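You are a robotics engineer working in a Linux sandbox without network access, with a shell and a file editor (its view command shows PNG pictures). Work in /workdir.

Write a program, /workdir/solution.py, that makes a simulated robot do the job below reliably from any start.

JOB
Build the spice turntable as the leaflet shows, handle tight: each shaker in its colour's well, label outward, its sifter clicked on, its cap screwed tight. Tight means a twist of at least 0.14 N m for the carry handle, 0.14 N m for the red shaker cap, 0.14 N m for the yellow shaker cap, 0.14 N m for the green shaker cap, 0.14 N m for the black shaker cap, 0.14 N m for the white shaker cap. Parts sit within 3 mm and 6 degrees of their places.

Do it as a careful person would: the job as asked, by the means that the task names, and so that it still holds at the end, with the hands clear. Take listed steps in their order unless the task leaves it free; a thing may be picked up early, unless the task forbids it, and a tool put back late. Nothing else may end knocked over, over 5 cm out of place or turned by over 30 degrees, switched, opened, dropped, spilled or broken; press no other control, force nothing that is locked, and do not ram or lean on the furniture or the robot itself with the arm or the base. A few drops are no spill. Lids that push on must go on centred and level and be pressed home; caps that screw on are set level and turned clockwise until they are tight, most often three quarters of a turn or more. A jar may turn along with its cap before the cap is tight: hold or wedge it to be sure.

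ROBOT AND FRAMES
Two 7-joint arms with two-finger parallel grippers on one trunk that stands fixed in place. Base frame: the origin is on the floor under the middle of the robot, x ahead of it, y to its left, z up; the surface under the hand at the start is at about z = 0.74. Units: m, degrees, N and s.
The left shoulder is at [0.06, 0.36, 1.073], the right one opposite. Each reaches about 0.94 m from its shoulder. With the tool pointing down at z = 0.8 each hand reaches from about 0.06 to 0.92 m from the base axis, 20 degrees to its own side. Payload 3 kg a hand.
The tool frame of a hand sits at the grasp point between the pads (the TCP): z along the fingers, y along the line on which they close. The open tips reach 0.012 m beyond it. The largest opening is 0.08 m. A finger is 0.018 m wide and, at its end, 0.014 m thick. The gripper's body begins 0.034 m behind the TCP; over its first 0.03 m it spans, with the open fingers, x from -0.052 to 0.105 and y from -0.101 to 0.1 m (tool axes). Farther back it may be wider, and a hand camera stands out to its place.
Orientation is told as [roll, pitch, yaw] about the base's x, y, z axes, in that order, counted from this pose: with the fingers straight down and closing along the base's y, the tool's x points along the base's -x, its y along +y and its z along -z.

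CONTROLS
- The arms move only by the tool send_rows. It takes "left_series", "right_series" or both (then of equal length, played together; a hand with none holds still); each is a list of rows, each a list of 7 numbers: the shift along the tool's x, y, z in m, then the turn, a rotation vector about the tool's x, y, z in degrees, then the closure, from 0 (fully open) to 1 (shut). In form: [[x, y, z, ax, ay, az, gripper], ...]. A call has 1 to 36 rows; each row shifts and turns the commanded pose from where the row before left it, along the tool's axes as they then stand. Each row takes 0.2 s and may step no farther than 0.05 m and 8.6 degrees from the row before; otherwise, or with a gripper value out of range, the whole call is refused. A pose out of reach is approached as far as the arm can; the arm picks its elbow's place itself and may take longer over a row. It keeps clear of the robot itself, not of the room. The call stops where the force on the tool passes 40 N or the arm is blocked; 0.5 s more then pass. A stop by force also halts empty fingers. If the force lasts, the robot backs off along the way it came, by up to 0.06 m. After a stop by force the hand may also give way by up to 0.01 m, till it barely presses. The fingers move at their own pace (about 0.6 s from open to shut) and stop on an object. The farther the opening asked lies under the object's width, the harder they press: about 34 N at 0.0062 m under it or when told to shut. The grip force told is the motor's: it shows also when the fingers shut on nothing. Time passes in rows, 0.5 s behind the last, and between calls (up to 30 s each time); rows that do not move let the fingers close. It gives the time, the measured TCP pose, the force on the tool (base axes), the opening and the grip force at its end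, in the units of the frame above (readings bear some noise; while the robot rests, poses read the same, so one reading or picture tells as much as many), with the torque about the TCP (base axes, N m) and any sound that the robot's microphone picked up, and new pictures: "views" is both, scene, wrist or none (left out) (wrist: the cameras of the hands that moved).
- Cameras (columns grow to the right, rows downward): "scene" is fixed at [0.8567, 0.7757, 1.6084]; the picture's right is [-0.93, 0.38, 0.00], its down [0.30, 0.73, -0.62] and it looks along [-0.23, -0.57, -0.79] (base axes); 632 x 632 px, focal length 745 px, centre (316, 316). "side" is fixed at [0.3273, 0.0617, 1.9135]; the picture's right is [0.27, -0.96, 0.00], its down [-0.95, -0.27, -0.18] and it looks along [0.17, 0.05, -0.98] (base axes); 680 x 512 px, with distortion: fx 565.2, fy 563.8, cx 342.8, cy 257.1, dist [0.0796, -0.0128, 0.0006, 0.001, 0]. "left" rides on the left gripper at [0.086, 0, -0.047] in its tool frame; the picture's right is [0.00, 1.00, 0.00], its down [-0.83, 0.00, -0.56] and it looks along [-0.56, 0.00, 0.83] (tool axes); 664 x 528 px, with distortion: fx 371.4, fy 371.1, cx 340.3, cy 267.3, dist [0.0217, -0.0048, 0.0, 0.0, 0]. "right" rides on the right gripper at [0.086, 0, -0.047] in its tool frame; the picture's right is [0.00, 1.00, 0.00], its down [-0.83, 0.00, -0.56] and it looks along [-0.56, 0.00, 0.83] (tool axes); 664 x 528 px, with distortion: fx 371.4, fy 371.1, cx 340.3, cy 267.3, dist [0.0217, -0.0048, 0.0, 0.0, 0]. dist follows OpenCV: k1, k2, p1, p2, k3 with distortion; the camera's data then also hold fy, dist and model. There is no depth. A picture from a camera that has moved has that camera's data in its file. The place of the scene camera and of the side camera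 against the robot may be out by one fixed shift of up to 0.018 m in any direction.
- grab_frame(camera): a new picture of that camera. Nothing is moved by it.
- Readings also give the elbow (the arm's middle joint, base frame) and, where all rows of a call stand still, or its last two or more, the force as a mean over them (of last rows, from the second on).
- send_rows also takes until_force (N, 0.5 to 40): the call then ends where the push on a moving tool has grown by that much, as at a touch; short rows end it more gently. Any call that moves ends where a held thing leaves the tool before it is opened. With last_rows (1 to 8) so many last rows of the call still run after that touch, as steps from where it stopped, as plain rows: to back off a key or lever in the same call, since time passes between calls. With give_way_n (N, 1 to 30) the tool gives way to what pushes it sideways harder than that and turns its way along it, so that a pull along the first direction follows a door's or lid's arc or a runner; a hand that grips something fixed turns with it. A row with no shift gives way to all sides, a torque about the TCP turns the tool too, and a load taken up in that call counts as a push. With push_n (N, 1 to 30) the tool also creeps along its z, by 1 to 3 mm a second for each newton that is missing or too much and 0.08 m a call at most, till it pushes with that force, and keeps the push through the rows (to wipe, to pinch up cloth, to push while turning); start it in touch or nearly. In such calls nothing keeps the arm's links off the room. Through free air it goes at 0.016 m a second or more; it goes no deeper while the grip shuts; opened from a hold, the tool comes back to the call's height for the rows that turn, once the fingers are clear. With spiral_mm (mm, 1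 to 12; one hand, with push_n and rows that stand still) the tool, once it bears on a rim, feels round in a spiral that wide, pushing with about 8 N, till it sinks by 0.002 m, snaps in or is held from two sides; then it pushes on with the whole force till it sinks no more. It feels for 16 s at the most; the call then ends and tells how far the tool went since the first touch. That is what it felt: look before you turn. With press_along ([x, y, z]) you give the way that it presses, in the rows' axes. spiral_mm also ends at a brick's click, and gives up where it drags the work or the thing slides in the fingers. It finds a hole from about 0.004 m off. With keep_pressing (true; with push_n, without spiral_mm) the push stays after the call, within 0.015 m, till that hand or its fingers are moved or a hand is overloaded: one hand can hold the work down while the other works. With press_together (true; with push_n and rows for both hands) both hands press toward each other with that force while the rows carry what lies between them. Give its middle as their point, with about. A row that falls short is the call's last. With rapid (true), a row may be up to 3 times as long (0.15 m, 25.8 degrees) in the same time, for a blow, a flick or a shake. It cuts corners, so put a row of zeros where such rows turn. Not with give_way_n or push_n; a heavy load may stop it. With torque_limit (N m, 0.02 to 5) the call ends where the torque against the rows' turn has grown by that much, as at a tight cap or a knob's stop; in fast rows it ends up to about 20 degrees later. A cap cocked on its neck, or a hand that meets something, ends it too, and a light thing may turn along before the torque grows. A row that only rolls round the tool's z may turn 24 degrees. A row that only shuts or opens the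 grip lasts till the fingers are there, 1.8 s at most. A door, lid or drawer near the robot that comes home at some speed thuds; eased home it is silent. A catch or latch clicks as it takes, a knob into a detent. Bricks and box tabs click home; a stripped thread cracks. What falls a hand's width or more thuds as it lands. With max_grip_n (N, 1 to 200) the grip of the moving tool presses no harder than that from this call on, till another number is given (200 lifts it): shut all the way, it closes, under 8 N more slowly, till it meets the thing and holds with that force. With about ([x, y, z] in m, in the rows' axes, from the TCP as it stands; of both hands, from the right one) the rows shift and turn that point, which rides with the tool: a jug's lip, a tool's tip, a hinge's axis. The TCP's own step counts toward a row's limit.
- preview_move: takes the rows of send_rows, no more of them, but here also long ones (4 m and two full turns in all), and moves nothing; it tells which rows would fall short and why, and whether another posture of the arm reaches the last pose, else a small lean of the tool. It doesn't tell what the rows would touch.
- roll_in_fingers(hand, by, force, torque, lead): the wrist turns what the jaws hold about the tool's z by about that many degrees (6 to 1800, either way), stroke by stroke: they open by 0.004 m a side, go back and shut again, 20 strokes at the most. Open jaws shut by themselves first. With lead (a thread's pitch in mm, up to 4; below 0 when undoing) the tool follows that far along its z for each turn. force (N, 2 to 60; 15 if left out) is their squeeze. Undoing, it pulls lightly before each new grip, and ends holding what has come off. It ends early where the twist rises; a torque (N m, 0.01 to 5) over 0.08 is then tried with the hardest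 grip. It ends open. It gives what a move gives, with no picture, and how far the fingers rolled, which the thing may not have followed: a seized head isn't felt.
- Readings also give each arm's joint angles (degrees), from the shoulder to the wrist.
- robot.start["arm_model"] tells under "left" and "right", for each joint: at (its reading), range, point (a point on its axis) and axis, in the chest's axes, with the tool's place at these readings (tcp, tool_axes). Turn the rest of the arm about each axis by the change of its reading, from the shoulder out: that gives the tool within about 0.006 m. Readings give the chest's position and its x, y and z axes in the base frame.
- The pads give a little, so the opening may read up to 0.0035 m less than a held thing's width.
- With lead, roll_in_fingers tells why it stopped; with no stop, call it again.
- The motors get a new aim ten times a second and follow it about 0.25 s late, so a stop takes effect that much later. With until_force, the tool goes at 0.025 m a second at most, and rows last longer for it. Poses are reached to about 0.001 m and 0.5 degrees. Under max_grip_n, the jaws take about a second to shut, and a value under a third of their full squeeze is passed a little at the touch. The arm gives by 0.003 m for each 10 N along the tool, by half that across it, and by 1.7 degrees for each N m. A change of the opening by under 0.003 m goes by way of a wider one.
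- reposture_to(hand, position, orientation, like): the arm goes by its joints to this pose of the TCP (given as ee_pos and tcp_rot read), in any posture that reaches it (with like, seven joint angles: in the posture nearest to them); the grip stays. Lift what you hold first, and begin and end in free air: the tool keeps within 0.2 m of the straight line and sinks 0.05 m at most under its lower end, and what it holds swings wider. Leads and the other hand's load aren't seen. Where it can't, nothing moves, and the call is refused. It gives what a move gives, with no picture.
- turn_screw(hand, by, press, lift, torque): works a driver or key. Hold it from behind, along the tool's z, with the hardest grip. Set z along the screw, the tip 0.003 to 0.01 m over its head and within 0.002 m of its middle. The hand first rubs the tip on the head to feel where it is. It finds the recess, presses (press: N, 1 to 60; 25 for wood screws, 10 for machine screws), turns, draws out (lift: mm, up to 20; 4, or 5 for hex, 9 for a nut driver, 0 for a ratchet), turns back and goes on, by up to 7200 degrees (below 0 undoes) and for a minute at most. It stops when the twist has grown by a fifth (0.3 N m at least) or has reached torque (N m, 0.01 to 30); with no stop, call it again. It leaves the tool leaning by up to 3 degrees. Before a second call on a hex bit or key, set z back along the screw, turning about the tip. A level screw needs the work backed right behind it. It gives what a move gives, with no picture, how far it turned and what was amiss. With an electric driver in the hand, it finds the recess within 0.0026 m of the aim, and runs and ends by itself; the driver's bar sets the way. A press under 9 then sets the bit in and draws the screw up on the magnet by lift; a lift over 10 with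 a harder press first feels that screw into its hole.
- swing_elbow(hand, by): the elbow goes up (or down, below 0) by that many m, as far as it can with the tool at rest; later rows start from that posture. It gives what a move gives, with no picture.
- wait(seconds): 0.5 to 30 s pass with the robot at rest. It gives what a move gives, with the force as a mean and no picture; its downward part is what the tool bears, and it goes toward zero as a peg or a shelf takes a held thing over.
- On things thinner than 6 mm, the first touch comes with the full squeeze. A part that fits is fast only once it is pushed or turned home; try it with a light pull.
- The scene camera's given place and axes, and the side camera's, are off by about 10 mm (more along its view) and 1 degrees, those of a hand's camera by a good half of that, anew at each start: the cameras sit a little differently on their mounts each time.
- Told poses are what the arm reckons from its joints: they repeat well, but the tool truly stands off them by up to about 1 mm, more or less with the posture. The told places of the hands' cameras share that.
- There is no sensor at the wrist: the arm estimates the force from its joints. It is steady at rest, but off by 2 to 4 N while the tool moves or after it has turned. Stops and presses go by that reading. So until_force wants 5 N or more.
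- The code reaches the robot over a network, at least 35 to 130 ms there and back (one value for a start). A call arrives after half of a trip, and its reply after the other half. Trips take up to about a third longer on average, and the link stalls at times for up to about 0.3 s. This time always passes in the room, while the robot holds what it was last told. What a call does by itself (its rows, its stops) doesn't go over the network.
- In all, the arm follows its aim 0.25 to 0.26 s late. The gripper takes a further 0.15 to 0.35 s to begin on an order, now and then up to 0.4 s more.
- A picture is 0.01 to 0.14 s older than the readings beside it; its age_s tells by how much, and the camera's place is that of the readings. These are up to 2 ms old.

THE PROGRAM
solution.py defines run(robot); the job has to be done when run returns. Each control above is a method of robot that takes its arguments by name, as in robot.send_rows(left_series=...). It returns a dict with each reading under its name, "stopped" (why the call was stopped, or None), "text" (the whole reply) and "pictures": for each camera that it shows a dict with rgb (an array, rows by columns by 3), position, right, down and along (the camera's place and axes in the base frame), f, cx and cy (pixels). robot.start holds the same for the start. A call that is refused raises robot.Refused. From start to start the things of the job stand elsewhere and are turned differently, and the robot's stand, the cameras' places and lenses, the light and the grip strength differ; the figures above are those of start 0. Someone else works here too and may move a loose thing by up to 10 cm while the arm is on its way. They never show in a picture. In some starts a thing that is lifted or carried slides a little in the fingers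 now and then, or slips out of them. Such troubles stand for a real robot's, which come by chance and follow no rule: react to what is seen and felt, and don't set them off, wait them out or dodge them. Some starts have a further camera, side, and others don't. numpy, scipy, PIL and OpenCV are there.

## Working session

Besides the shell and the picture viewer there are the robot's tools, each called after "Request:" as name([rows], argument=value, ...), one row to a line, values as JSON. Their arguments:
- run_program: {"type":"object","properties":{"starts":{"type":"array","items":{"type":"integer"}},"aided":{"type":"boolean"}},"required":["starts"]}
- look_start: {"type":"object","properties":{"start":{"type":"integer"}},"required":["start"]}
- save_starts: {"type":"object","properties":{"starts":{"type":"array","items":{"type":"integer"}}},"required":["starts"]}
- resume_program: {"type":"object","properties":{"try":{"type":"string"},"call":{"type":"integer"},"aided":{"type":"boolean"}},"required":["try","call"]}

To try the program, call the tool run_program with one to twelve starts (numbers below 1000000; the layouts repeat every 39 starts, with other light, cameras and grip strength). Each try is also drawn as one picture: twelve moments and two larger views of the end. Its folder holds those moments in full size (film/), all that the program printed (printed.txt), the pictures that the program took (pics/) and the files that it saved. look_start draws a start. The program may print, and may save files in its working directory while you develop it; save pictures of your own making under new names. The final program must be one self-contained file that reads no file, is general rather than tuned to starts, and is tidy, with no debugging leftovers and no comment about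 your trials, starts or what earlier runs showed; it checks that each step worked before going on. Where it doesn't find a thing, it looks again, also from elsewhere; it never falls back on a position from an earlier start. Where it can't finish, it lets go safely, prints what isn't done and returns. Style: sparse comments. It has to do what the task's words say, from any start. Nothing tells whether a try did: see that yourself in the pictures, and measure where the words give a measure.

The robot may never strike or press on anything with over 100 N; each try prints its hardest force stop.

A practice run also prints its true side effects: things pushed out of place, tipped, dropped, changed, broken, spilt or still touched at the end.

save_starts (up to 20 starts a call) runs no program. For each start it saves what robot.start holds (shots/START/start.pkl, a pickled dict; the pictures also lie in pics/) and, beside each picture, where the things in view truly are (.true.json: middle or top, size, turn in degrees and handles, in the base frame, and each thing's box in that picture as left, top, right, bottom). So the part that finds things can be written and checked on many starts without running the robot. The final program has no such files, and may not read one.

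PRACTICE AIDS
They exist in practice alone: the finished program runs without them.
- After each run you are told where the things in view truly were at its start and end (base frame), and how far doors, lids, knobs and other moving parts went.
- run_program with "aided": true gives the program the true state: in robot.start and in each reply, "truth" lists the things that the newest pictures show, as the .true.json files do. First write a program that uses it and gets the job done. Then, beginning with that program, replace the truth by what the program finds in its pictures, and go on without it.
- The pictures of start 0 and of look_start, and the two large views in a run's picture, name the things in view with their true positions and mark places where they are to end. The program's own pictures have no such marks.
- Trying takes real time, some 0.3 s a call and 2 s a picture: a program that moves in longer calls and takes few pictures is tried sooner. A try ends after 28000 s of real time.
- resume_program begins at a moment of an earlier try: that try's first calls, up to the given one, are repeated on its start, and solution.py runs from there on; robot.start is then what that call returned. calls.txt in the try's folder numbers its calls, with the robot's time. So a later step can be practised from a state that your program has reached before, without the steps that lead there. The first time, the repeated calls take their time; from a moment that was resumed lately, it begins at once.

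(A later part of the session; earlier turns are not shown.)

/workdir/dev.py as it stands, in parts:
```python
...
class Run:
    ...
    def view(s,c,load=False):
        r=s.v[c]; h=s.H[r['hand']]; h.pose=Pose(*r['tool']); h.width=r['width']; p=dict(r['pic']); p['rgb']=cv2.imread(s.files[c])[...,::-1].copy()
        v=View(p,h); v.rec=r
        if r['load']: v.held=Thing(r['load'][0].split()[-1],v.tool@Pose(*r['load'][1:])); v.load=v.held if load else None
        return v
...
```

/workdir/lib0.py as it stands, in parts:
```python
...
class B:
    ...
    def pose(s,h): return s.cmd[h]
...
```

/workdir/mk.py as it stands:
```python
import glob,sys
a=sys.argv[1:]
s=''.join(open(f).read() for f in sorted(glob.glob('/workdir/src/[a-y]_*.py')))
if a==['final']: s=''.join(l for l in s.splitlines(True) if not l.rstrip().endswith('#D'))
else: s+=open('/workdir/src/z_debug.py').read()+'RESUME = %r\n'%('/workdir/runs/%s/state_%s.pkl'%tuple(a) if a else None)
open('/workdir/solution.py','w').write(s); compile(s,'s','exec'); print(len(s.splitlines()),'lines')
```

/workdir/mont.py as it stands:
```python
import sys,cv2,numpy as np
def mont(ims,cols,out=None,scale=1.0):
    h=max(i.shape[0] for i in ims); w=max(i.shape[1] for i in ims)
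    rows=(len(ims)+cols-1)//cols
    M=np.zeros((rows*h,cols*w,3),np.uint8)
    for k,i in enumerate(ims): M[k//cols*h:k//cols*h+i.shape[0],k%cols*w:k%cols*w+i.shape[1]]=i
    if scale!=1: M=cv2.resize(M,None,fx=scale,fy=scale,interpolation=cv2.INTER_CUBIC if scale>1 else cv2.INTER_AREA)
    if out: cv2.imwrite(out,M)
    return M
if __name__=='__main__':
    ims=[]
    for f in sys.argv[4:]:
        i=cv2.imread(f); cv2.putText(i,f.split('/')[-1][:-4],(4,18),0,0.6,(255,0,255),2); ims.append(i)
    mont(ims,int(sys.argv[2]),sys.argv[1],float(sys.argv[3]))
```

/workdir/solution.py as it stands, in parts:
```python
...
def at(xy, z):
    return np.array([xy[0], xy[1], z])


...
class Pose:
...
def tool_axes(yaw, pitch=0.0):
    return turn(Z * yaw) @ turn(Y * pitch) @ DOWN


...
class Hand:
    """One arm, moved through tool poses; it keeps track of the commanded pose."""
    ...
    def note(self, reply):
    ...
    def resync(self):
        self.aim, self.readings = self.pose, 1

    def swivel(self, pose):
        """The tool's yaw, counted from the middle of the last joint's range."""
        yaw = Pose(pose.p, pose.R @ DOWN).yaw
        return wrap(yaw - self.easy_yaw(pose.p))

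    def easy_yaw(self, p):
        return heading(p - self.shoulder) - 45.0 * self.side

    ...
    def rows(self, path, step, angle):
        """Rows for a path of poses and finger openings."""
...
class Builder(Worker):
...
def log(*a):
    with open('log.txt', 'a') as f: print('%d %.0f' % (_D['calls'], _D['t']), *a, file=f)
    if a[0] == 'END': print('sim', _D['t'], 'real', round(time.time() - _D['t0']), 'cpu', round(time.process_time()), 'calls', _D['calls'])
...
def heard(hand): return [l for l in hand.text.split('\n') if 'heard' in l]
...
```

```bash
cd /workdir && cut -c5-170 runs/019_start11/log.txt | tr -s ' '
```

```text
 wait sw 128 z 883.7 [0. 0.14 0.07] [ 2. -1. 3.4] [104.0, -111.0, -122.0] []
turn sw 45 z 883.5 [ 0.28 -0.32 -0.13] [-0.9 -3. 0.5] [103.0, -114.0, 155.0] []
turn sw -45 z 880.5 [ 0.22 -0.36 0.02] [-2.2 0. -4.3] [101.0, -116.0, 66.0] []
turn sw -135 z 880.0 [ 0.4 -0.38 0.07] [-1.6 -1.9 -4.6] [101.0, -116.0, -24.0] []
 wait sw -135 z 880.1 [ 0.25 -0.45 -0.06] [-2.2 -1.1 -4.1] [101.0, -116.0, -25.0] []
 wait sw -135 z 880.1 [ 0.25 -0.38 -0.04] [-1.8 -1.2 -3.5] [101.0, -116.0, -25.0] []
open sw -135 z 880.1 [ 0.34 -0.32 0. ] [-1.9 -1. -4. ] [101.0, -116.0, -23.0] []
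 wait sw -135 z 880.1 [ 0.37 -0.26 -0.03] [-1.1 -0.9 -4.4] [101.0, -116.0, -23.0] []
 wait sw -135 z 880.1 [ 0.38 -0.29 -0.08] [-1.3 -1.2 -4.4] [101.0, -116.0, -23.0] []
back sw 135 z 880.6 [0.12 0.16 0.1 ] [ 1. -1.9 1.8] [101.0, -116.0, -23.0] []
 wait sw 135 z 880.3 [-0.01 0.21 0.17] [ 0.8 -1.2 0.5] [101.0, -116.0, -23.0] []
shut sw 135 z 880.3 [0.04 0.28 0.12] [ 1.6 -1.9 0.3] [101.0, -116.0, -23.0] []
 wait sw 135 z 880.3 [0.03 0.29 0.11] [ 1.9 -2.2 -0.3] [101.0, -116.0, -23.0] []
turn sw 45 z 879.6 [-0.12 -0.2 0.08] [ 0.2 -0.5 0.7] [100.0, -118.0, -113.0] []
 wait sw 45 z 879.6 [ 0.05 -0.11 0.04] [ 1.2 -1.7 0.2] [100.0, -118.0, -113.0] []
turn sw -45 z 878.6 [ 0.14 -0.45 -0.02] [-2.3 -0.3 0. ] [100.0, -119.0, 157.0] []
 wait sw -45 z 878.6 [ 0.28 -0.52 -0.03] [-2.1 -0.4 -0.5] [100.0, -119.0, 157.0] []
turn sw -135 z 878.3 [ 0.23 -0.32 -0.06] [-2.9 1.2 -0.5] [99.0, -119.0, 67.0] []
 wait sw -135 z 878.3 [ 0.37 -0.38 -0.07] [-3.2 0.6 -0.2] [99.0, -119.0, 67.0] []
 wait sw -135 z 878.3 [ 0.31 -0.39 -0.02] [-3.2 0.5 -0.2] [99.0, -119.0, 67.0] []
 wait sw -135 z 878.3 [ 0.25 -0.4 -0.01] [-3.1 0.9 -0.1] [99.0, -119.0, 67.0] []
open sw -135 z 877.3 [ 0.42 -0.34 -0.03] [-2.3 -1.1 -4.3] [99.0, -119.0, 67.0] []
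 wait sw -135 z 877.3 [ 0.41 -0.37 -0.06] [-2.2 -0.7 -4.5] [99.0, -119.0, 67.0] []
 wait sw -135 z 877.3 [ 0.34 -0.35 -0.1 ] [-2.5 -0.5 -4.9] [99.0, -119.0, 67.0] []
back sw 135 z 877.0 [-0.12 -0.12 0.16] [-0.7 -0.2 0.5] [99.0, -119.0, 67.0] []
 wait sw 135 z 877.0 [ 0.06 -0.09 0.08] [ 0.1 -0.6 1.4] [99.0, -119.0, 67.0] []
shut sw 135 z 877.2 [ 0.17 -0.02 0.14] [-0.2 -1.9 -0.1] [99.0, -119.0, 67.0] []
 wait sw 135 z 877.2 [ 0.15 -0.06 0.12] [-0.1 -1.9 -0.4] [99.0, -119.0, 67.0] []
turn sw 45 z 876.5 [ 0.33 -0.11 0.02] [-0.7 -1.5 0.2] [99.0, -119.0, -23.0] []
 wait sw 45 z 876.5 [ 0.23 -0.14 0.13] [-0.1 -1.5 0.3] [100.0, -119.0, -24.0] []
turn sw -45 z 875.9 [ 0.34 -0.43 -0.08] [-1.7 -0.8 -4.1] [100.0, -118.0, -113.0] []
 wait sw -45 z 875.9 [ 0.15 -0.48 -0.08] [-2.6 0.2 -4.8] [100.0, -118.0, -113.0] []
turn sw -135 z 875.6 [ 0.67 -0.58 0.21] [ 1.8 -0.5 -5.2] [97.0, -121.0, 157.0] []
 wait sw -135 z 875.6 [ 0.7 -0.56 0.16] [ 0.5 0.4 -6. ] [97.0, -121.0, 157.0] []
 wait sw -135 z 875.6 [ 0.76 -0.59 0.12] [ 0.4 -0.1 -5.8] [97.0, -121.0, 157.0] []
 wait sw -135 z 875.6 [ 0.71 -0.55 0.09] [ 0.5 0.2 -5.6] [97.0, -121.0, 157.0] []
open sw -135 z 876.0 [ 0.48 -0.36 -0.17] [-2.1 -2.6 -6.4] [97.0, -121.0, 157.0] []
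 wait sw -135 z 876.0 [ 0.55 -0.36 -0.18] [-1.9 -2.9 -6.6] [97.0, -121.0, 157.0] []
 wait sw -135 z 876.0 [ 0.54 -0.33 -0.16] [-1.7 -2.3 -6.2] [97.0, -121.0, 157.0] []
back sw 135 z 875.7 [-0.12 0.15 0.05] [ 0.6 -0.5 -0.4] [97.0, -121.0, 157.0] []
 wait sw 135 z 875.6 [0.02 0.16 0.01] [ 1.3 -1.1 -0.2] [97.0, -121.0, 157.0] []
shut sw 135 z 875.7 [0.11 0.19 0.02] [ 1.2 -1.8 0.2] [97.0, -121.0, 157.0] []
 wait sw 135 z 875.7 [ 0.1 0.13 -0.02] [ 1.3 -1.8 -0.1] [97.0, -121.0, 157.0] []
turn sw 45 z 876.7 [ 0.4 -0.08 0.18] [-0.9 -3.9 -0.1] [86.0, -130.0, 143.0] []
 wait sw 45 z 876.0 [ 0.04 -0.36 0.01] [-1.9 0.3 -1.9] [86.0, -130.0, 146.0] []
turn sw 45 z 876.1 [ 0.12 -0.1 -0.08] [-0.3 -0.7 -3.1] stopped in row 1 (left hand): the held thing left [86.0, -130.0, 146.0] []
 wait sw 45 z 876.1 [ 0.18 -0.14 -0.23] [-0.5 -1.2 -4.2] [86.0, -130.0, 146.0] []
turn sw -135 z 877.7 [ 0.14 -0.5 0.03] [-2. 1. -6.] [86.0, -130.0, 146.0] []
 wait sw -135 z 878.0 [ 0.32 -0.32 -0.11] [-0.9 -1.4 -5. ] [86.0, -130.0, 146.0] []
 wait sw -135 z 878.0 [ 0.4 -0.27 -0.1 ] [-0.7 -2.2 -5.3] [86.0, -130.0, 146.0] []
 wait sw -135 z 878.0 [ 0.43 -0.25 -0.16] [-0.6 -2.2 -5.6] [86.0, -130.0, 146.0] []
open sw -135 z 878.0 [ 0.41 -0.26 -0.2 ] [-1.2 -1.6 -5.6] [86.0, -130.0, 146.0] []
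 wait sw -135 z 878.0 [ 0.39 -0.34 -0.17] [-1. -1.4 -5.4] [86.0, -130.0, 146.0] []
 wait sw -135 z 878.0 [ 0.46 -0.36 -0.12] [-1.3 -1.8 -6.1] [86.0, -130.0, 146.0] []
back sw 135 z 878.1 [0. 0. 0.03] [-0.4 -0.6 0.1] [86.0, -130.0, 146.0] []
 wait sw 135 z 877.8 [-0.06 -0.01 0.08] [-0.7 -0.4 0.1] [86.0, -130.0, 146.0] []
shut sw 135 z 877.8 [-0.12 -0.03 0.06] [-1.3 0.1 -0.1] [86.0, -130.0, 146.0] []
 wait sw 135 z 877.8 [-0.08 0.03 0.08] [-1.1 0.1 -0.4] [86.0, -130.0, 146.0] []
```

```bash
cd /workdir && grep -l "roll_in" runs/*/calls.txt; for f in $(grep -l "roll_in" runs/*/calls.txt); do grep -B1 roll_in $f | head -8; grep -i -h "roll" $(dirname $f)/printed.txt | cut -c1-420 | head -6; done
```

```text
runs/008_start0/calls.txt
runs/009_start0/calls.txt
runs/010_start0/calls.txt
runs/011_start0/calls.txt
runs/012_start0/calls.txt
157 209.7 s grab_frame
158 216.9 s roll_in_fingers
--
160 217.2 s grab_frame
161 226.0 s roll_in_fingers
--
163 226.2 s grab_frame
164 242.5 s roll_in_fingers
   roll_in_fingers {'by': 90, 'force': 15, 'torque': 0.2, 'lead': 2.5}
     ['fingers rolled: 90.0', 'strokes: 2']
   roll_in_fingers {'by': 90, 'force': 15, 'torque': 0.2, 'lead': 2.5}
     ['fingers rolled: 90.0', 'strokes: 2']
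   roll_in_fingers {'by': 90, 'force': 15, 'torque': 0.2, 'lead': 2.5}
     ['fingers rolled: 90.0', 'strokes: 2']
157 209.7 s grab_frame
158 216.9 s roll_in_fingers
--
160 217.2 s grab_frame
161 226.0 s roll_in_fingers
--
163 226.2 s grab_frame
164 242.5 s roll_in_fingers
157 209.7 s grab_frame
158 216.9 s roll_in_fingers
--
160 217.2 s grab_frame
161 226.0 s roll_in_fingers
--
163 226.2 s grab_frame
164 242.5 s roll_in_fingers
157 209.7 s grab_frame
158 216.9 s roll_in_fingers
--
160 217.2 s grab_frame
161 226.0 s roll_in_fingers
--
163 226.2 s grab_frame
164 242.5 s roll_in_fingers
157 209.7 s grab_frame
158 216.9 s roll_in_fingers
--
160 217.2 s grab_frame
161 226.0 s roll_in_fingers
--
163 226.2 s grab_frame
164 242.5 s roll_in_fingers
   roll_in_fingers {'by': 40, 'force': 20, 'torque': 0.2, 'lead': 1}
     ['fingers rolled: 1.0', 'strokes: 2', 'stopped: the twist at the wrist rose to the torque asked for']
   roll_in_fingers {'by': 40, 'force': 20, 'torque': 0.3, 'lead': 1}
     ['fingers rolled: 11.0', 'strokes: 2', 'stopped: the twist at the wrist rose to the torque asked for']
   roll_in_fingers {'by': 40, 'force': 20, 'torque': 0.4, 'lead': 1}
     ['fingers rolled: 40.0', 'strokes: 1']
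```

```bash
cd /workdir && cat > t11.py <<'E'
from dev import *
r=Run('018*')
mont([r.view(c).rgb[...,::-1] for c in r.v if 559<=c<=567][:4],2,'v/o2.png')
E
python3 t11.py
```

```text
(no output)
```

View /workdir/v/o2.png

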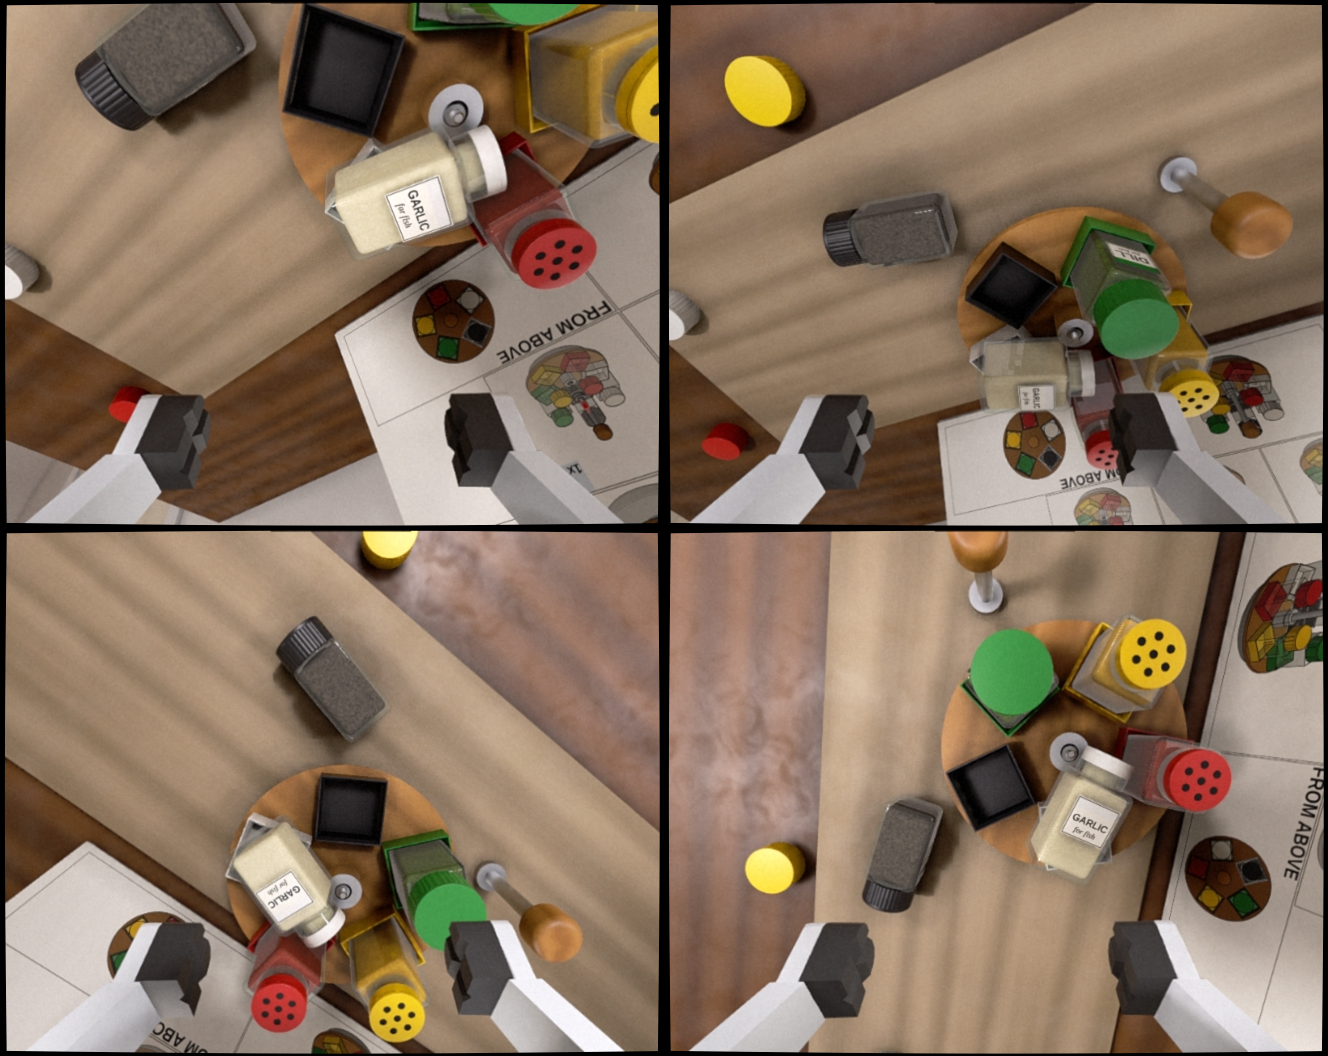

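```bash
cd /workdir && grep -n -A3 "roll_in" runs/008_start0/printed.txt | cut -c1-260 | tail -22; grep roll_in runs/012_start0/calls.txt | tr '\n' ';'
```

```text
27-     ['fingers rolled: 90.0', 'strokes: 2']
28-   TRUE turntable deck [0.69, 0.119, 0.793] -110.0 0 [0.779, 0.807]
--
31:   roll_in_fingers {'by': 90, 'force': 15, 'torque': 0.2, 'lead': 2.5}
32-t=283.0 left [0.6315, 0.1402, 0.8713] [-0.6, 0.0, 170.7] F [3.1, 0.2, 1.9] T [0.29, 0.38, 0.27] w 0.0626 0.0 
33-     ['fingers rolled: 90.0', 'strokes: 2']
34-   TRUE turntable deck [0.69, 0.119, 0.793] -110.0 0 [0.779, 0.807]
--
37:   roll_in_fingers {'by': 90, 'force': 15, 'torque': 0.2, 'lead': 2.5}
38-t=299.2 left [0.6324, 0.1401, 0.8701] [-0.7, -0.3, 140.6] F [1.6, -0.1, 1.5] T [0.23, 0.15, 0.27] w 0.0634 0.0 
39-     ['fingers rolled: 90.0', 'strokes: 2']
40-   TRUE turntable deck [0.69, 0.119, 0.793] -110.0 0 [0.779, 0.807]
--
43:   roll_in_fingers {'by': 90, 'force': 15, 'torque': 0.2, 'lead': 2.5}
44-t=324.1 left [0.6321, 0.1401, 0.8696] [-1.0, 0.0, 170.4] F [3.9, -2.4, 1.6] T [0.45, 0.46, 0.29] w 0.0626 0.0 
45-     ['fingers rolled: 90.0', 'strokes: 2']
46-   TRUE turntable deck [0.69, 0.119, 0.793] -112.0 0 [0.779, 0.807]
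--
49:   roll_in_fingers {'by': 90, 'force': 15, 'torque': 0.2, 'lead': 2.5}
50-t=338.7 left [0.6324, 0.1414, 0.87] [-1.4, -0.1, 159.3] F [1.5, -1.1, 0.1] T [0.4, 0.13, 0.33] w 0.0634 0.0 the twist at the wrist rose to the torque asked for
51-     ['fingers rolled: 2.0', 'strokes: 2', 'stopped: the twist at the wrist rose to the torque asked for']
52-   TRUE turntable deck [0.69, 0.119, 0.793] -114.0 0 [0.779, 0.807]
158 216.9 s roll_in_fingers;161 226.0 s roll_in_fingers;164 242.5 s roll_in_fingers;167 258.7 s roll_in_fingers;170 283.0 s roll_in_fingers;173 299.2 s roll_in_fingers;176 324.1 s roll_in_fingers;179 338.7 s roll_in_fingers;273 467.2 s roll_in_fingers;275 482.2 s roll_in_fingers;277 489.7 s roll_in_fingers;
```

```bash
cd /workdir && python3 mk.py && cat >> solution.py <<'E'

def run(robot):
    h = Hand(robot, 'left'); h.opening = 0.0
    def show(tag, r):
        h.note(r); T = {t['name']: t for t in r.get('truth', [])}
        log(tag, 'sw %.1f z %.1f' % (h.swivel(h.pose), h.pose.p[2] * 1000), h.torque, h.force, h.stopped[:30], [(T[n]['yaw']) for n in ('turntable deck', 'dill shaker', 'green shaker cap') if n in T], T['dill shaker']['tilt'], T['green shaker cap']['centre'], T['turntable foot']['centre'][:2], h.width, r['left_gripper_force'], heard(h))
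    def raw(tag, *path, **o):
        rows, h.aim, h.opening = h.rows(path, .045, 8.4)
        show(tag, robot.send_rows(left_series=rows, **o))
        if h.stopped: h.resync()
    robot.grab_frame(camera='scene')
    c = h.pose.p.copy(); z = .872; e = h.easy_yaw(c)
    P = lambda sw: Pose(at(c, z), tool_axes(e + sw))
    raw('open', .054); raw('dn', P(135)); raw('shut', 0.0, max_grip_n=200)
    z -= .0022; raw('turn', P(-135)); raw('open', .054); raw('back', P(135)); raw('shut', 0.0)
    z -= .0018; raw('turn', P(-75))
    for sw in range(-80, -146, -4): raw('turn', P(sw))
    raw('open', .054)
E
```

```text
1458 lines
```

Request:
resume_program(try="018_start11", call=509, aided=true)

```text
start 11: the program ran to its end; ended at 645 s after 27 calls; force stops 0; side effects: none; picture: runs/020_start11/film.png
truly, at the start (base frame, m): turntable foot middle [0.69, 0.17, 0.784], turned -90.0 degrees; bearing ring middle [0.74, 0.305, 0.756], turned -90.0 degrees; turntable deck middle [0.618, 0.476, 0.766], turned 121.0 degrees; chili shaker middle [0.574, 0.085, 0.793], turned 88.0 degrees; mustard shaker middle [0.454, 0.284, 0.781], turned 83.0 degrees; dill shaker middle [0.629, -0.015, 0.793], turned -12.0 degrees; pepper shaker middle [0.552, 0.181, 0.793], turned -76.0 degrees; garlic shaker middle [0.742, -0.018, 0.793], turned 70.0 degrees; red sifter middle [0.655, -0.215, 0.754], turned 92.0 degrees; red shaker cap middle [0.743, -0.27, 0.75], turned 165.0 degrees; yellow sifter middle [0.607, -0.094, 0.756], turned 46.0 degrees; yellow shaker cap middle [0.454, 0.032, 0.75], turned -89.0 degrees; green sifter middle [0.579, -0.254, 0.744], turned 173.0 degrees; green shaker cap middle [0.559, -0.002, 0.762], turned 97.0 degrees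; black sifter middle [0.894, -0.099, 0.744], turned 30.0 degrees; black shaker cap middle [0.477, -0.182, 0.757], turned -122.0 degrees
truly, at the end (base frame, m): turntable foot middle [0.69, 0.17, 0.784], turned -90.0 degrees; turntable deck middle [0.691, 0.17, 0.793], turned 79.0 degrees; chili shaker middle [0.751, 0.158, 0.827], turned 80.0 degrees; mustard shaker middle [0.721, 0.223, 0.827], turned 152.0 degrees; dill shaker middle [0.659, 0.205, 0.823], turned -137.0 degrees; pepper shaker middle [0.635, 0.143, 0.827], turned -65.0 degrees; garlic shaker middle [0.699, 0.109, 0.827], turned 7.0 degrees; red sifter middle [0.751, 0.158, 0.867], turned -70.0 degrees; red shaker cap middle [0.743, -0.27, 0.75], turned 165.0 degrees; yellow sifter middle [0.721, 0.223, 0.867], turned 75.0 degrees; yellow shaker cap middle [0.454, 0.032, 0.75], turned -89.0 degrees; green sifter middle [0.684, 0.178, 0.841], turned -146.0 degrees; green shaker cap middle [0.565, 0.187, 0.762], turned -141.0 degrees; black sifter middle [0.635, 0.143, 0.867], turned -19.0 degrees; black shaker cap middle [0.476, -0.182, 0.757], turned -122.0 degrees; white sifter middle [0.699, 0.109, 0.867], turned 52.0 degrees
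```

```bash
cd /workdir && cut -c5-190 runs/020_start11/log.txt | tr -s ' ' | tr -d ','
```

```text
open sw 128.0 z 883.8 [-0.06 0.1 0.01] [ 1.5 -0.5 2.5] [104.0 -111.0 -127.0] 0 [0.635 0.202 0.875] [0.69 0.17] 0.0543 0.1 []
dn sw 135.1 z 871.6 [-0.3 -0.07 0.13] [-0.4 -0.1 0.6] [104.0 -111.0 -127.0] 0 [0.635 0.202 0.875] [0.69 0.17] 0.0543 0.2 []
shut sw 135.1 z 871.6 [-0.11 0.09 0.1 ] [ 0.9 -0.4 0.2] [104.0 -111.0 -127.0] 0 [0.635 0.202 0.875] [0.69 0.17] 0.041 35.3 []
turn sw -134.7 z 874.6 [ 0.64 -0.66 0.11] [-8.1 3.7 12.1] [87.0 -129.0 -37.0] 11 [0.627 0.2 0.878] [0.69 0.17] 0.041 34.8 []
open sw -134.7 z 874.9 [ 0.42 -0.34 -0.01] [-1.8 -1.2 -5.6] [87.0 -129.0 -141.0] 11 [0.565 0.187 0.762] [0.69 0.17] 0.0543 0.0 []
back sw 135.4 z 868.9 [-0.16 0.16 0.04] [1.2 0.2 1.9] [91.0 -124.0 -141.0] 0 [0.565 0.187 0.762] [0.69 0.17] 0.0543 0.0 []
shut sw 135.3 z 869.3 [0.02 0.03 0.01] [ 2.3 -0.8 0.4] [91.0 -125.0 -141.0] 2 [0.565 0.187 0.762] [0.69 0.17] 0.0331 35.1 []
turn sw 67.5 z 873.0 [0.29 0.15 0.01] [-0.7 -1.2 0.1] stopped in row 10 (left hand): [79.0 -137.0 -141.0] 13 [0.565 0.187 0.762] [0.69 0.17] 0.0 17.1 ['heard: pop']
turn sw -80.6 z 867.4 [ 0.11 -0.37 0.02] [-2.2 0.4 -3. ] [79.0 -137.0 -141.0] 62 [0.565 0.187 0.762] [0.69 0.17] 0.0 17.7 []
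turn sw -84.6 z 867.5 [ 0.29 -0.57 -0.16] [-3.4 -1.4 -4.5] [79.0 -137.0 -141.0] 62 [0.565 0.187 0.762] [0.69 0.17] 0.0 17.3 []
turn sw -88.3 z 867.6 [ 0.49 -0.6 -0.06] [-4.1 -0.8 -3.2] [79.0 -137.0 -141.0] 62 [0.565 0.187 0.762] [0.69 0.17] 0.0 17.3 []
turn sw -92.4 z 867.6 [ 0.4 -0.4 0.03] [-2.2 -1.9 -4. ] [79.0 -137.0 -141.0] 62 [0.565 0.187 0.762] [0.69 0.17] 0.0 17.6 []
turn sw -96.3 z 867.8 [ 0.47 -0.3 -0.11] [-1.5 -1.8 -4.5] [79.0 -137.0 -141.0] 62 [0.565 0.187 0.762] [0.69 0.17] 0.0 17.3 []
turn sw -100.3 z 868.1 [ 0.11 -0.42 -0.1 ] [-1.6 -0.6 -5. ] [79.0 -137.0 -141.0] 62 [0.565 0.187 0.762] [0.69 0.17] 0.0 16.8 []
turn sw -104.4 z 868.1 [ 0.41 -0.52 -0.06] [-3.1 -1.1 -5. ] [79.0 -137.0 -141.0] 62 [0.565 0.187 0.762] [0.69 0.17] 0.0 17.3 []
turn sw -108.5 z 868.2 [ 0.13 -0.36 -0.04] [-1.6 0.6 -3.6] [79.0 -137.0 -141.0] 62 [0.565 0.187 0.762] [0.69 0.17] 0.0 17.3 []
turn sw -112.2 z 868.2 [ 0.51 -0.49 -0.13] [-1.7 -2.7 -4.1] [79.0 -137.0 -141.0] 62 [0.565 0.187 0.762] [0.69 0.17] 0.0 17.6 []
turn sw -116.4 z 868.3 [ 0.33 -0.71 -0.11] [-3.9 -0.5 -4.6] [79.0 -137.0 -141.0] 62 [0.565 0.187 0.762] [0.69 0.17] 0.0 17.4 []
turn sw -120.3 z 867.7 [ 0.17 -0.57 0.01] [-2.7 -0.5 -2.7] [79.0 -137.0 -141.0] 62 [0.565 0.187 0.762] [0.69 0.17] 0.0 17.3 []
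turn sw -124.3 z 867.7 [ 0.48 -0.43 -0.12] [-1.7 -2. -4.2] [79.0 -137.0 -141.0] 62 [0.565 0.187 0.762] [0.69 0.17] 0.0 17.1 []
turn sw -128.4 z 867.7 [ 0.32 -0.3 -0.09] [-1.4 -1.3 -4.7] [79.0 -137.0 -141.0] 62 [0.565 0.187 0.762] [0.69 0.17] 0.0 17.2 []
turn sw -132.3 z 867.8 [ 0.26 -0.78 0.07] [-4. -0.5 -5.2] [79.0 -137.0 -141.0] 62 [0.565 0.187 0.762] [0.69 0.17] 0.0 17.5 []
turn sw -136.3 z 868.1 [ 0.22 -0.34 -0.19] [-1.1 -0.4 -3.1] [79.0 -137.0 -141.0] 62 [0.565 0.187 0.762] [0.69 0.17] 0.0 16.9 []
turn sw -140.4 z 868.2 [ 0.37 -0.58 -0.07] [-2.2 -1.8 -4.7] [79.0 -137.0 -141.0] 62 [0.565 0.187 0.762] [0.69 0.17] 0.0 17.8 []
turn sw -144.6 z 868.2 [ 0.46 -0.35 -0.16] [-1.5 -0.9 -3.9] [79.0 -137.0 -141.0] 62 [0.565 0.187 0.762] [0.69 0.17] 0.0 17.5 []
open sw -144.5 z 868.2 [ 0.5 -0.3 -0.18] [-1.2 -0.7 -3.9] [79.0 -137.0 -141.0] 62 [0.565 0.187 0.762] [0.69 0.17] 0.054 0.0 []
```

```bash
cd /workdir && python3 mk.py 018_start11 494 && cat >> solution.py <<'E'

def screw(self, thing, *a):
    h = self.main; robot = self.robot
    def show(tag, r):
        h.note(r); T = {t['name']: t for t in r.get('truth', [])}
        log('X', tag, 'sw %.1f z %.1f' % (h.swivel(h.pose), h.pose.p[2] * 1000), h.torque[2], h.force, h.stopped[:30], [(T[n]['yaw']) for n in ('turntable deck', 'dill shaker', 'green shaker cap') if n in T], T['dill shaker']['tilt'], T['green shaker cap']['centre'], T['turntable deck']['centre'][:2], h.width, heard(h))
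    def raw(tag, *path, **o):
        rows, h.aim, h.opening = h.rows(path, .045, 8.4)
        show(tag, robot.send_rows(left_series=rows, **o))
        if h.stopped: raise SystemExit
    c = h.aim.p.copy(); z = c[2]; e = h.easy_yaw(c)
    P = lambda sw: Pose(at(c, z), tool_axes(e + sw))
    z -= .0022; raw('turn', P(-135)); raw('open', .054); raw('back', P(135)); raw('shut', 0.0, max_grip_n=200)
    z -= .0015; raw('turn', P(-45)); raw('open', .054); raw('back', P(45)); raw('shut', 0.0, max_grip_n=200)
    z -= .0005; raw('turn', P(-10))
    for sw in range(-14, -75, -4): raw('turn', P(sw))
    raw('open', .054); raise SystemExit
Builder.screw = screw
E
```

```text
1458 lines
```

Request:
resume_program(try="018_start11", call=494, aided=true)

```text
start 11: the program ran to its end; ended at 647 s after 41 calls; force stops 0; side effects: none; picture: runs/021_start11/film.png
truly, at the start (base frame, m): turntable foot middle [0.69, 0.17, 0.784], turned -90.0 degrees; bearing ring middle [0.74, 0.305, 0.756], turned -90.0 degrees; turntable deck middle [0.618, 0.476, 0.766], turned 121.0 degrees; chili shaker middle [0.574, 0.085, 0.793], turned 88.0 degrees; mustard shaker middle [0.454, 0.284, 0.781], turned 83.0 degrees; dill shaker middle [0.629, -0.015, 0.793], turned -12.0 degrees; pepper shaker middle [0.552, 0.181, 0.793], turned -76.0 degrees; garlic shaker middle [0.742, -0.018, 0.793], turned 70.0 degrees; red sifter middle [0.655, -0.215, 0.754], turned 92.0 degrees; red shaker cap middle [0.743, -0.27, 0.75], turned 165.0 degrees; yellow sifter middle [0.607, -0.094, 0.756], turned 46.0 degrees; yellow shaker cap middle [0.454, 0.032, 0.75], turned -89.0 degrees; green sifter middle [0.579, -0.254, 0.744], turned 173.0 degrees; green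 shaker cap middle [0.559, -0.002, 0.762], turned 97.0 degrees; black sifter middle [0.894, -0.099, 0.744], turned 30.0 degrees; black shaker cap middle [0.477, -0.182, 0.757], turned -122.0 degrees
truly, at the end (base frame, m): turntable foot middle [0.69, 0.168, 0.784], turned -91.0 degrees; turntable deck middle [0.69, 0.168, 0.793], turned 89.0 degrees; chili shaker middle [0.752, 0.168, 0.827], turned 89.0 degrees; mustard shaker middle [0.709, 0.226, 0.827], turned 162.0 degrees; dill shaker middle [0.64, 0.205, 0.827], turned -127.0 degrees; pepper shaker middle [0.639, 0.131, 0.827], turned -55.0 degrees; garlic shaker middle [0.708, 0.109, 0.827], turned 17.0 degrees; red sifter middle [0.752, 0.168, 0.867], turned -80.0 degrees; red shaker cap middle [0.743, -0.27, 0.75], turned 165.0 degrees; yellow sifter middle [0.709, 0.226, 0.867], turned 85.0 degrees; yellow shaker cap middle [0.454, 0.032, 0.75], turned -89.0 degrees; green sifter middle [0.64, 0.205, 0.867], turned -105.0 degrees; green shaker cap middle [0.64, 0.205, 0.864], turned 43.0 degrees; black sifter middle [0.639, 0.131, 0.867], turned -9.0 degrees; black shaker cap middle [0.476, -0.182, 0.757], turned -122.0 degrees; white sifter middle [0.708, 0.109, 0.867], turned 64.0 degrees
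```

```bash
cd /workdir && tail -n +7 runs/021_start11/log.txt | cut -c1-190 | tr -s ' ' | tr -d ','
```

```text
501 591 shut 0.041 [0.7 -0.2 -0.3] [2.8 1.4 0.3]
507 598 hold green cap [-0.2 0.1 -0.8] [-0.4 0.2 -0.7] [ 0. -0. 0.] 0.79 0.85 true-exp ('[-1.7 -0.8 -0.9]' 0)
507 598 base deck [-0.1 -1.0 -0.1] 0.7 0.51 2
507 598 base deck [0.689 0.171 0.794] tilt 0 match 0.51 err [-0.8 0.7 0.8] tilt 0 dyaw -0
507 598 base green sifter [-0.7 -0.6 -0.0] 0.0 0.82 2
507 598 base green sifter [0.631 0.194 0.867] tilt 0 match 0.82 err [-1.6 0.0 0.2] tilt 0 dyaw -0
508 599 above [-0.0 0.4 15.5]
509 602 down [0.1 -0.1 -1.7] [-0.9 -2.1 -1. ] []
510 608 X turn sw -135.1 z 871.7 -0.13 [-1.1 -1.6 -0.7] [105.0 -111.0 -24.0] 1 [0.63 0.194 0.866] [0.689 0.17] 0.041 []
511 611 X open sw -134.9 z 872.1 -0.01 [-4.6 -2.7 -4.2] [105.0 -111.0 -24.0] 0 [0.631 0.193 0.867] [0.689 0.17] 0.0543 []
512 618 X back sw 134.8 z 870.5 0.04 [ 2. 0.6 -1.2] [105.0 -111.0 -24.0] 0 [0.631 0.193 0.867] [0.689 0.17] 0.0543 []
513 620 X shut sw 134.8 z 870.5 0.15 [1.4 0.5 0.2] [105.0 -111.0 -24.0] 0 [0.631 0.193 0.867] [0.689 0.17] 0.041 []
514 625 X turn sw -45.2 z 868.8 -0.03 [-1.3 -1.9 -0.3] [103.0 -114.0 156.0] 0 [0.632 0.195 0.865] [0.689 0.17] 0.041 []
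515 626 X open sw -45.2 z 867.7 -0.13 [-2.3 -1.6 -4.9] [103.0 -114.0 156.0] 0 [0.632 0.195 0.865] [0.689 0.17] 0.054 []
516 629 X back sw 45.1 z 867.8 -0.13 [-1.6 -2.2 -2. ] [103.0 -114.0 156.0] 0 [0.632 0.195 0.865] [0.689 0.17] 0.054 []
517 631 X shut sw 45.0 z 867.8 -0.17 [-1.8 -1.6 -3.2] [103.0 -114.0 155.0] 0 [0.632 0.194 0.865] [0.689 0.17] 0.041 []
518 633 X turn sw -10.0 z 867.6 -0.09 [-2.8 -1.5 -4.3] [103.0 -115.0 100.0] 0 [0.632 0.194 0.865] [0.689 0.17] 0.041 []
519 634 X turn sw -14.2 z 867.5 -0.06 [-2.9 -2.3 -6.5] [103.0 -115.0 96.0] 0 [0.632 0.194 0.865] [0.689 0.17] 0.041 []
520 634 X turn sw -18.3 z 867.5 0.0 [-2.7 -2.1 -5.1] [103.0 -115.0 92.0] 0 [0.632 0.194 0.865] [0.689 0.17] 0.041 []
521 635 X turn sw -22.1 z 867.4 -0.03 [-3.1 -2.6 -4.5] [103.0 -115.0 88.0] 0 [0.632 0.194 0.865] [0.689 0.17] 0.041 []
522 636 X turn sw -26.3 z 867.4 -0.11 [-2.9 -2.2 -5.6] [103.0 -115.0 84.0] 0 [0.632 0.194 0.865] [0.689 0.17] 0.041 []
523 637 X turn sw -30.2 z 867.4 0.01 [-4.4 -0.4 -5.1] [103.0 -116.0 80.0] 0 [0.632 0.194 0.865] [0.689 0.17] 0.041 []
524 637 X turn sw -34.1 z 867.4 -0.08 [-3.5 -1. -3.3] [103.0 -116.0 76.0] 0 [0.632 0.194 0.865] [0.689 0.17] 0.041 []
525 638 X turn sw -37.8 z 867.4 0.01 [-0.7 -2.7 -5.2] [103.0 -116.0 73.0] 1 [0.631 0.194 0.865] [0.689 0.17] 0.041 []
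526 639 X turn sw -41.9 z 867.4 -0.05 [ 0.8 0. -6.1] [103.0 -116.0 69.0] 1 [0.632 0.194 0.865] [0.689 0.17] 0.041 []
527 640 X turn sw -46.1 z 867.4 -0.01 [-2.2 -0.1 -4.1] [102.0 -116.0 64.0] 1 [0.632 0.194 0.865] [0.689 0.17] 0.041 []
528 640 X turn sw -49.8 z 867.4 0.26 [-0.5 0.1 -3.7] [102.0 -117.0 61.0] 1 [0.632 0.195 0.865] [0.689 0.17] 0.041 []
529 641 X turn sw -53.5 z 867.1 0.23 [-1. 1.9 -4.6] [101.0 -117.0 57.0] 1 [0.632 0.195 0.865] [0.689 0.17] 0.041 []
530 642 X turn sw -57.7 z 867.1 0.15 [ 0.7 3.5 -4.9] [101.0 -118.0 53.0] 1 [0.632 0.195 0.865] [0.689 0.17] 0.041 []
531 643 X turn sw -61.4 z 867.5 0.48 [ 1. 4.4 -5.9] [98.0 -121.0 49.0] 2 [0.633 0.197 0.865] [0.689 0.169] 0.041 []
532 644 X turn sw -65.1 z 867.7 0.47 [ 2.7 5.7 -6.4] [95.0 -124.0 46.0] 4 [0.634 0.198 0.865] [0.69 0.169] 0.041 []
533 644 X turn sw -69.3 z 868.3 0.45 [ 1.1 6.2 -4. ] [92.0 -127.0 44.0] 5 [0.634 0.198 0.866] [0.69 0.168] 0.0414 []
534 645 X turn sw -73.3 z 868.1 0.41 [ 0.6 4.8 -3.6] [90.0 -128.0 43.0] 6 [0.634 0.199 0.865] [0.69 0.168] 0.0414 []
535 647 X open sw -73.0 z 868.9 -0.15 [-3.8 -1.3 -6.5] [89.0 -127.0 43.0] 0 [0.64 0.205 0.864] [0.69 0.168] 0.0543 []
```

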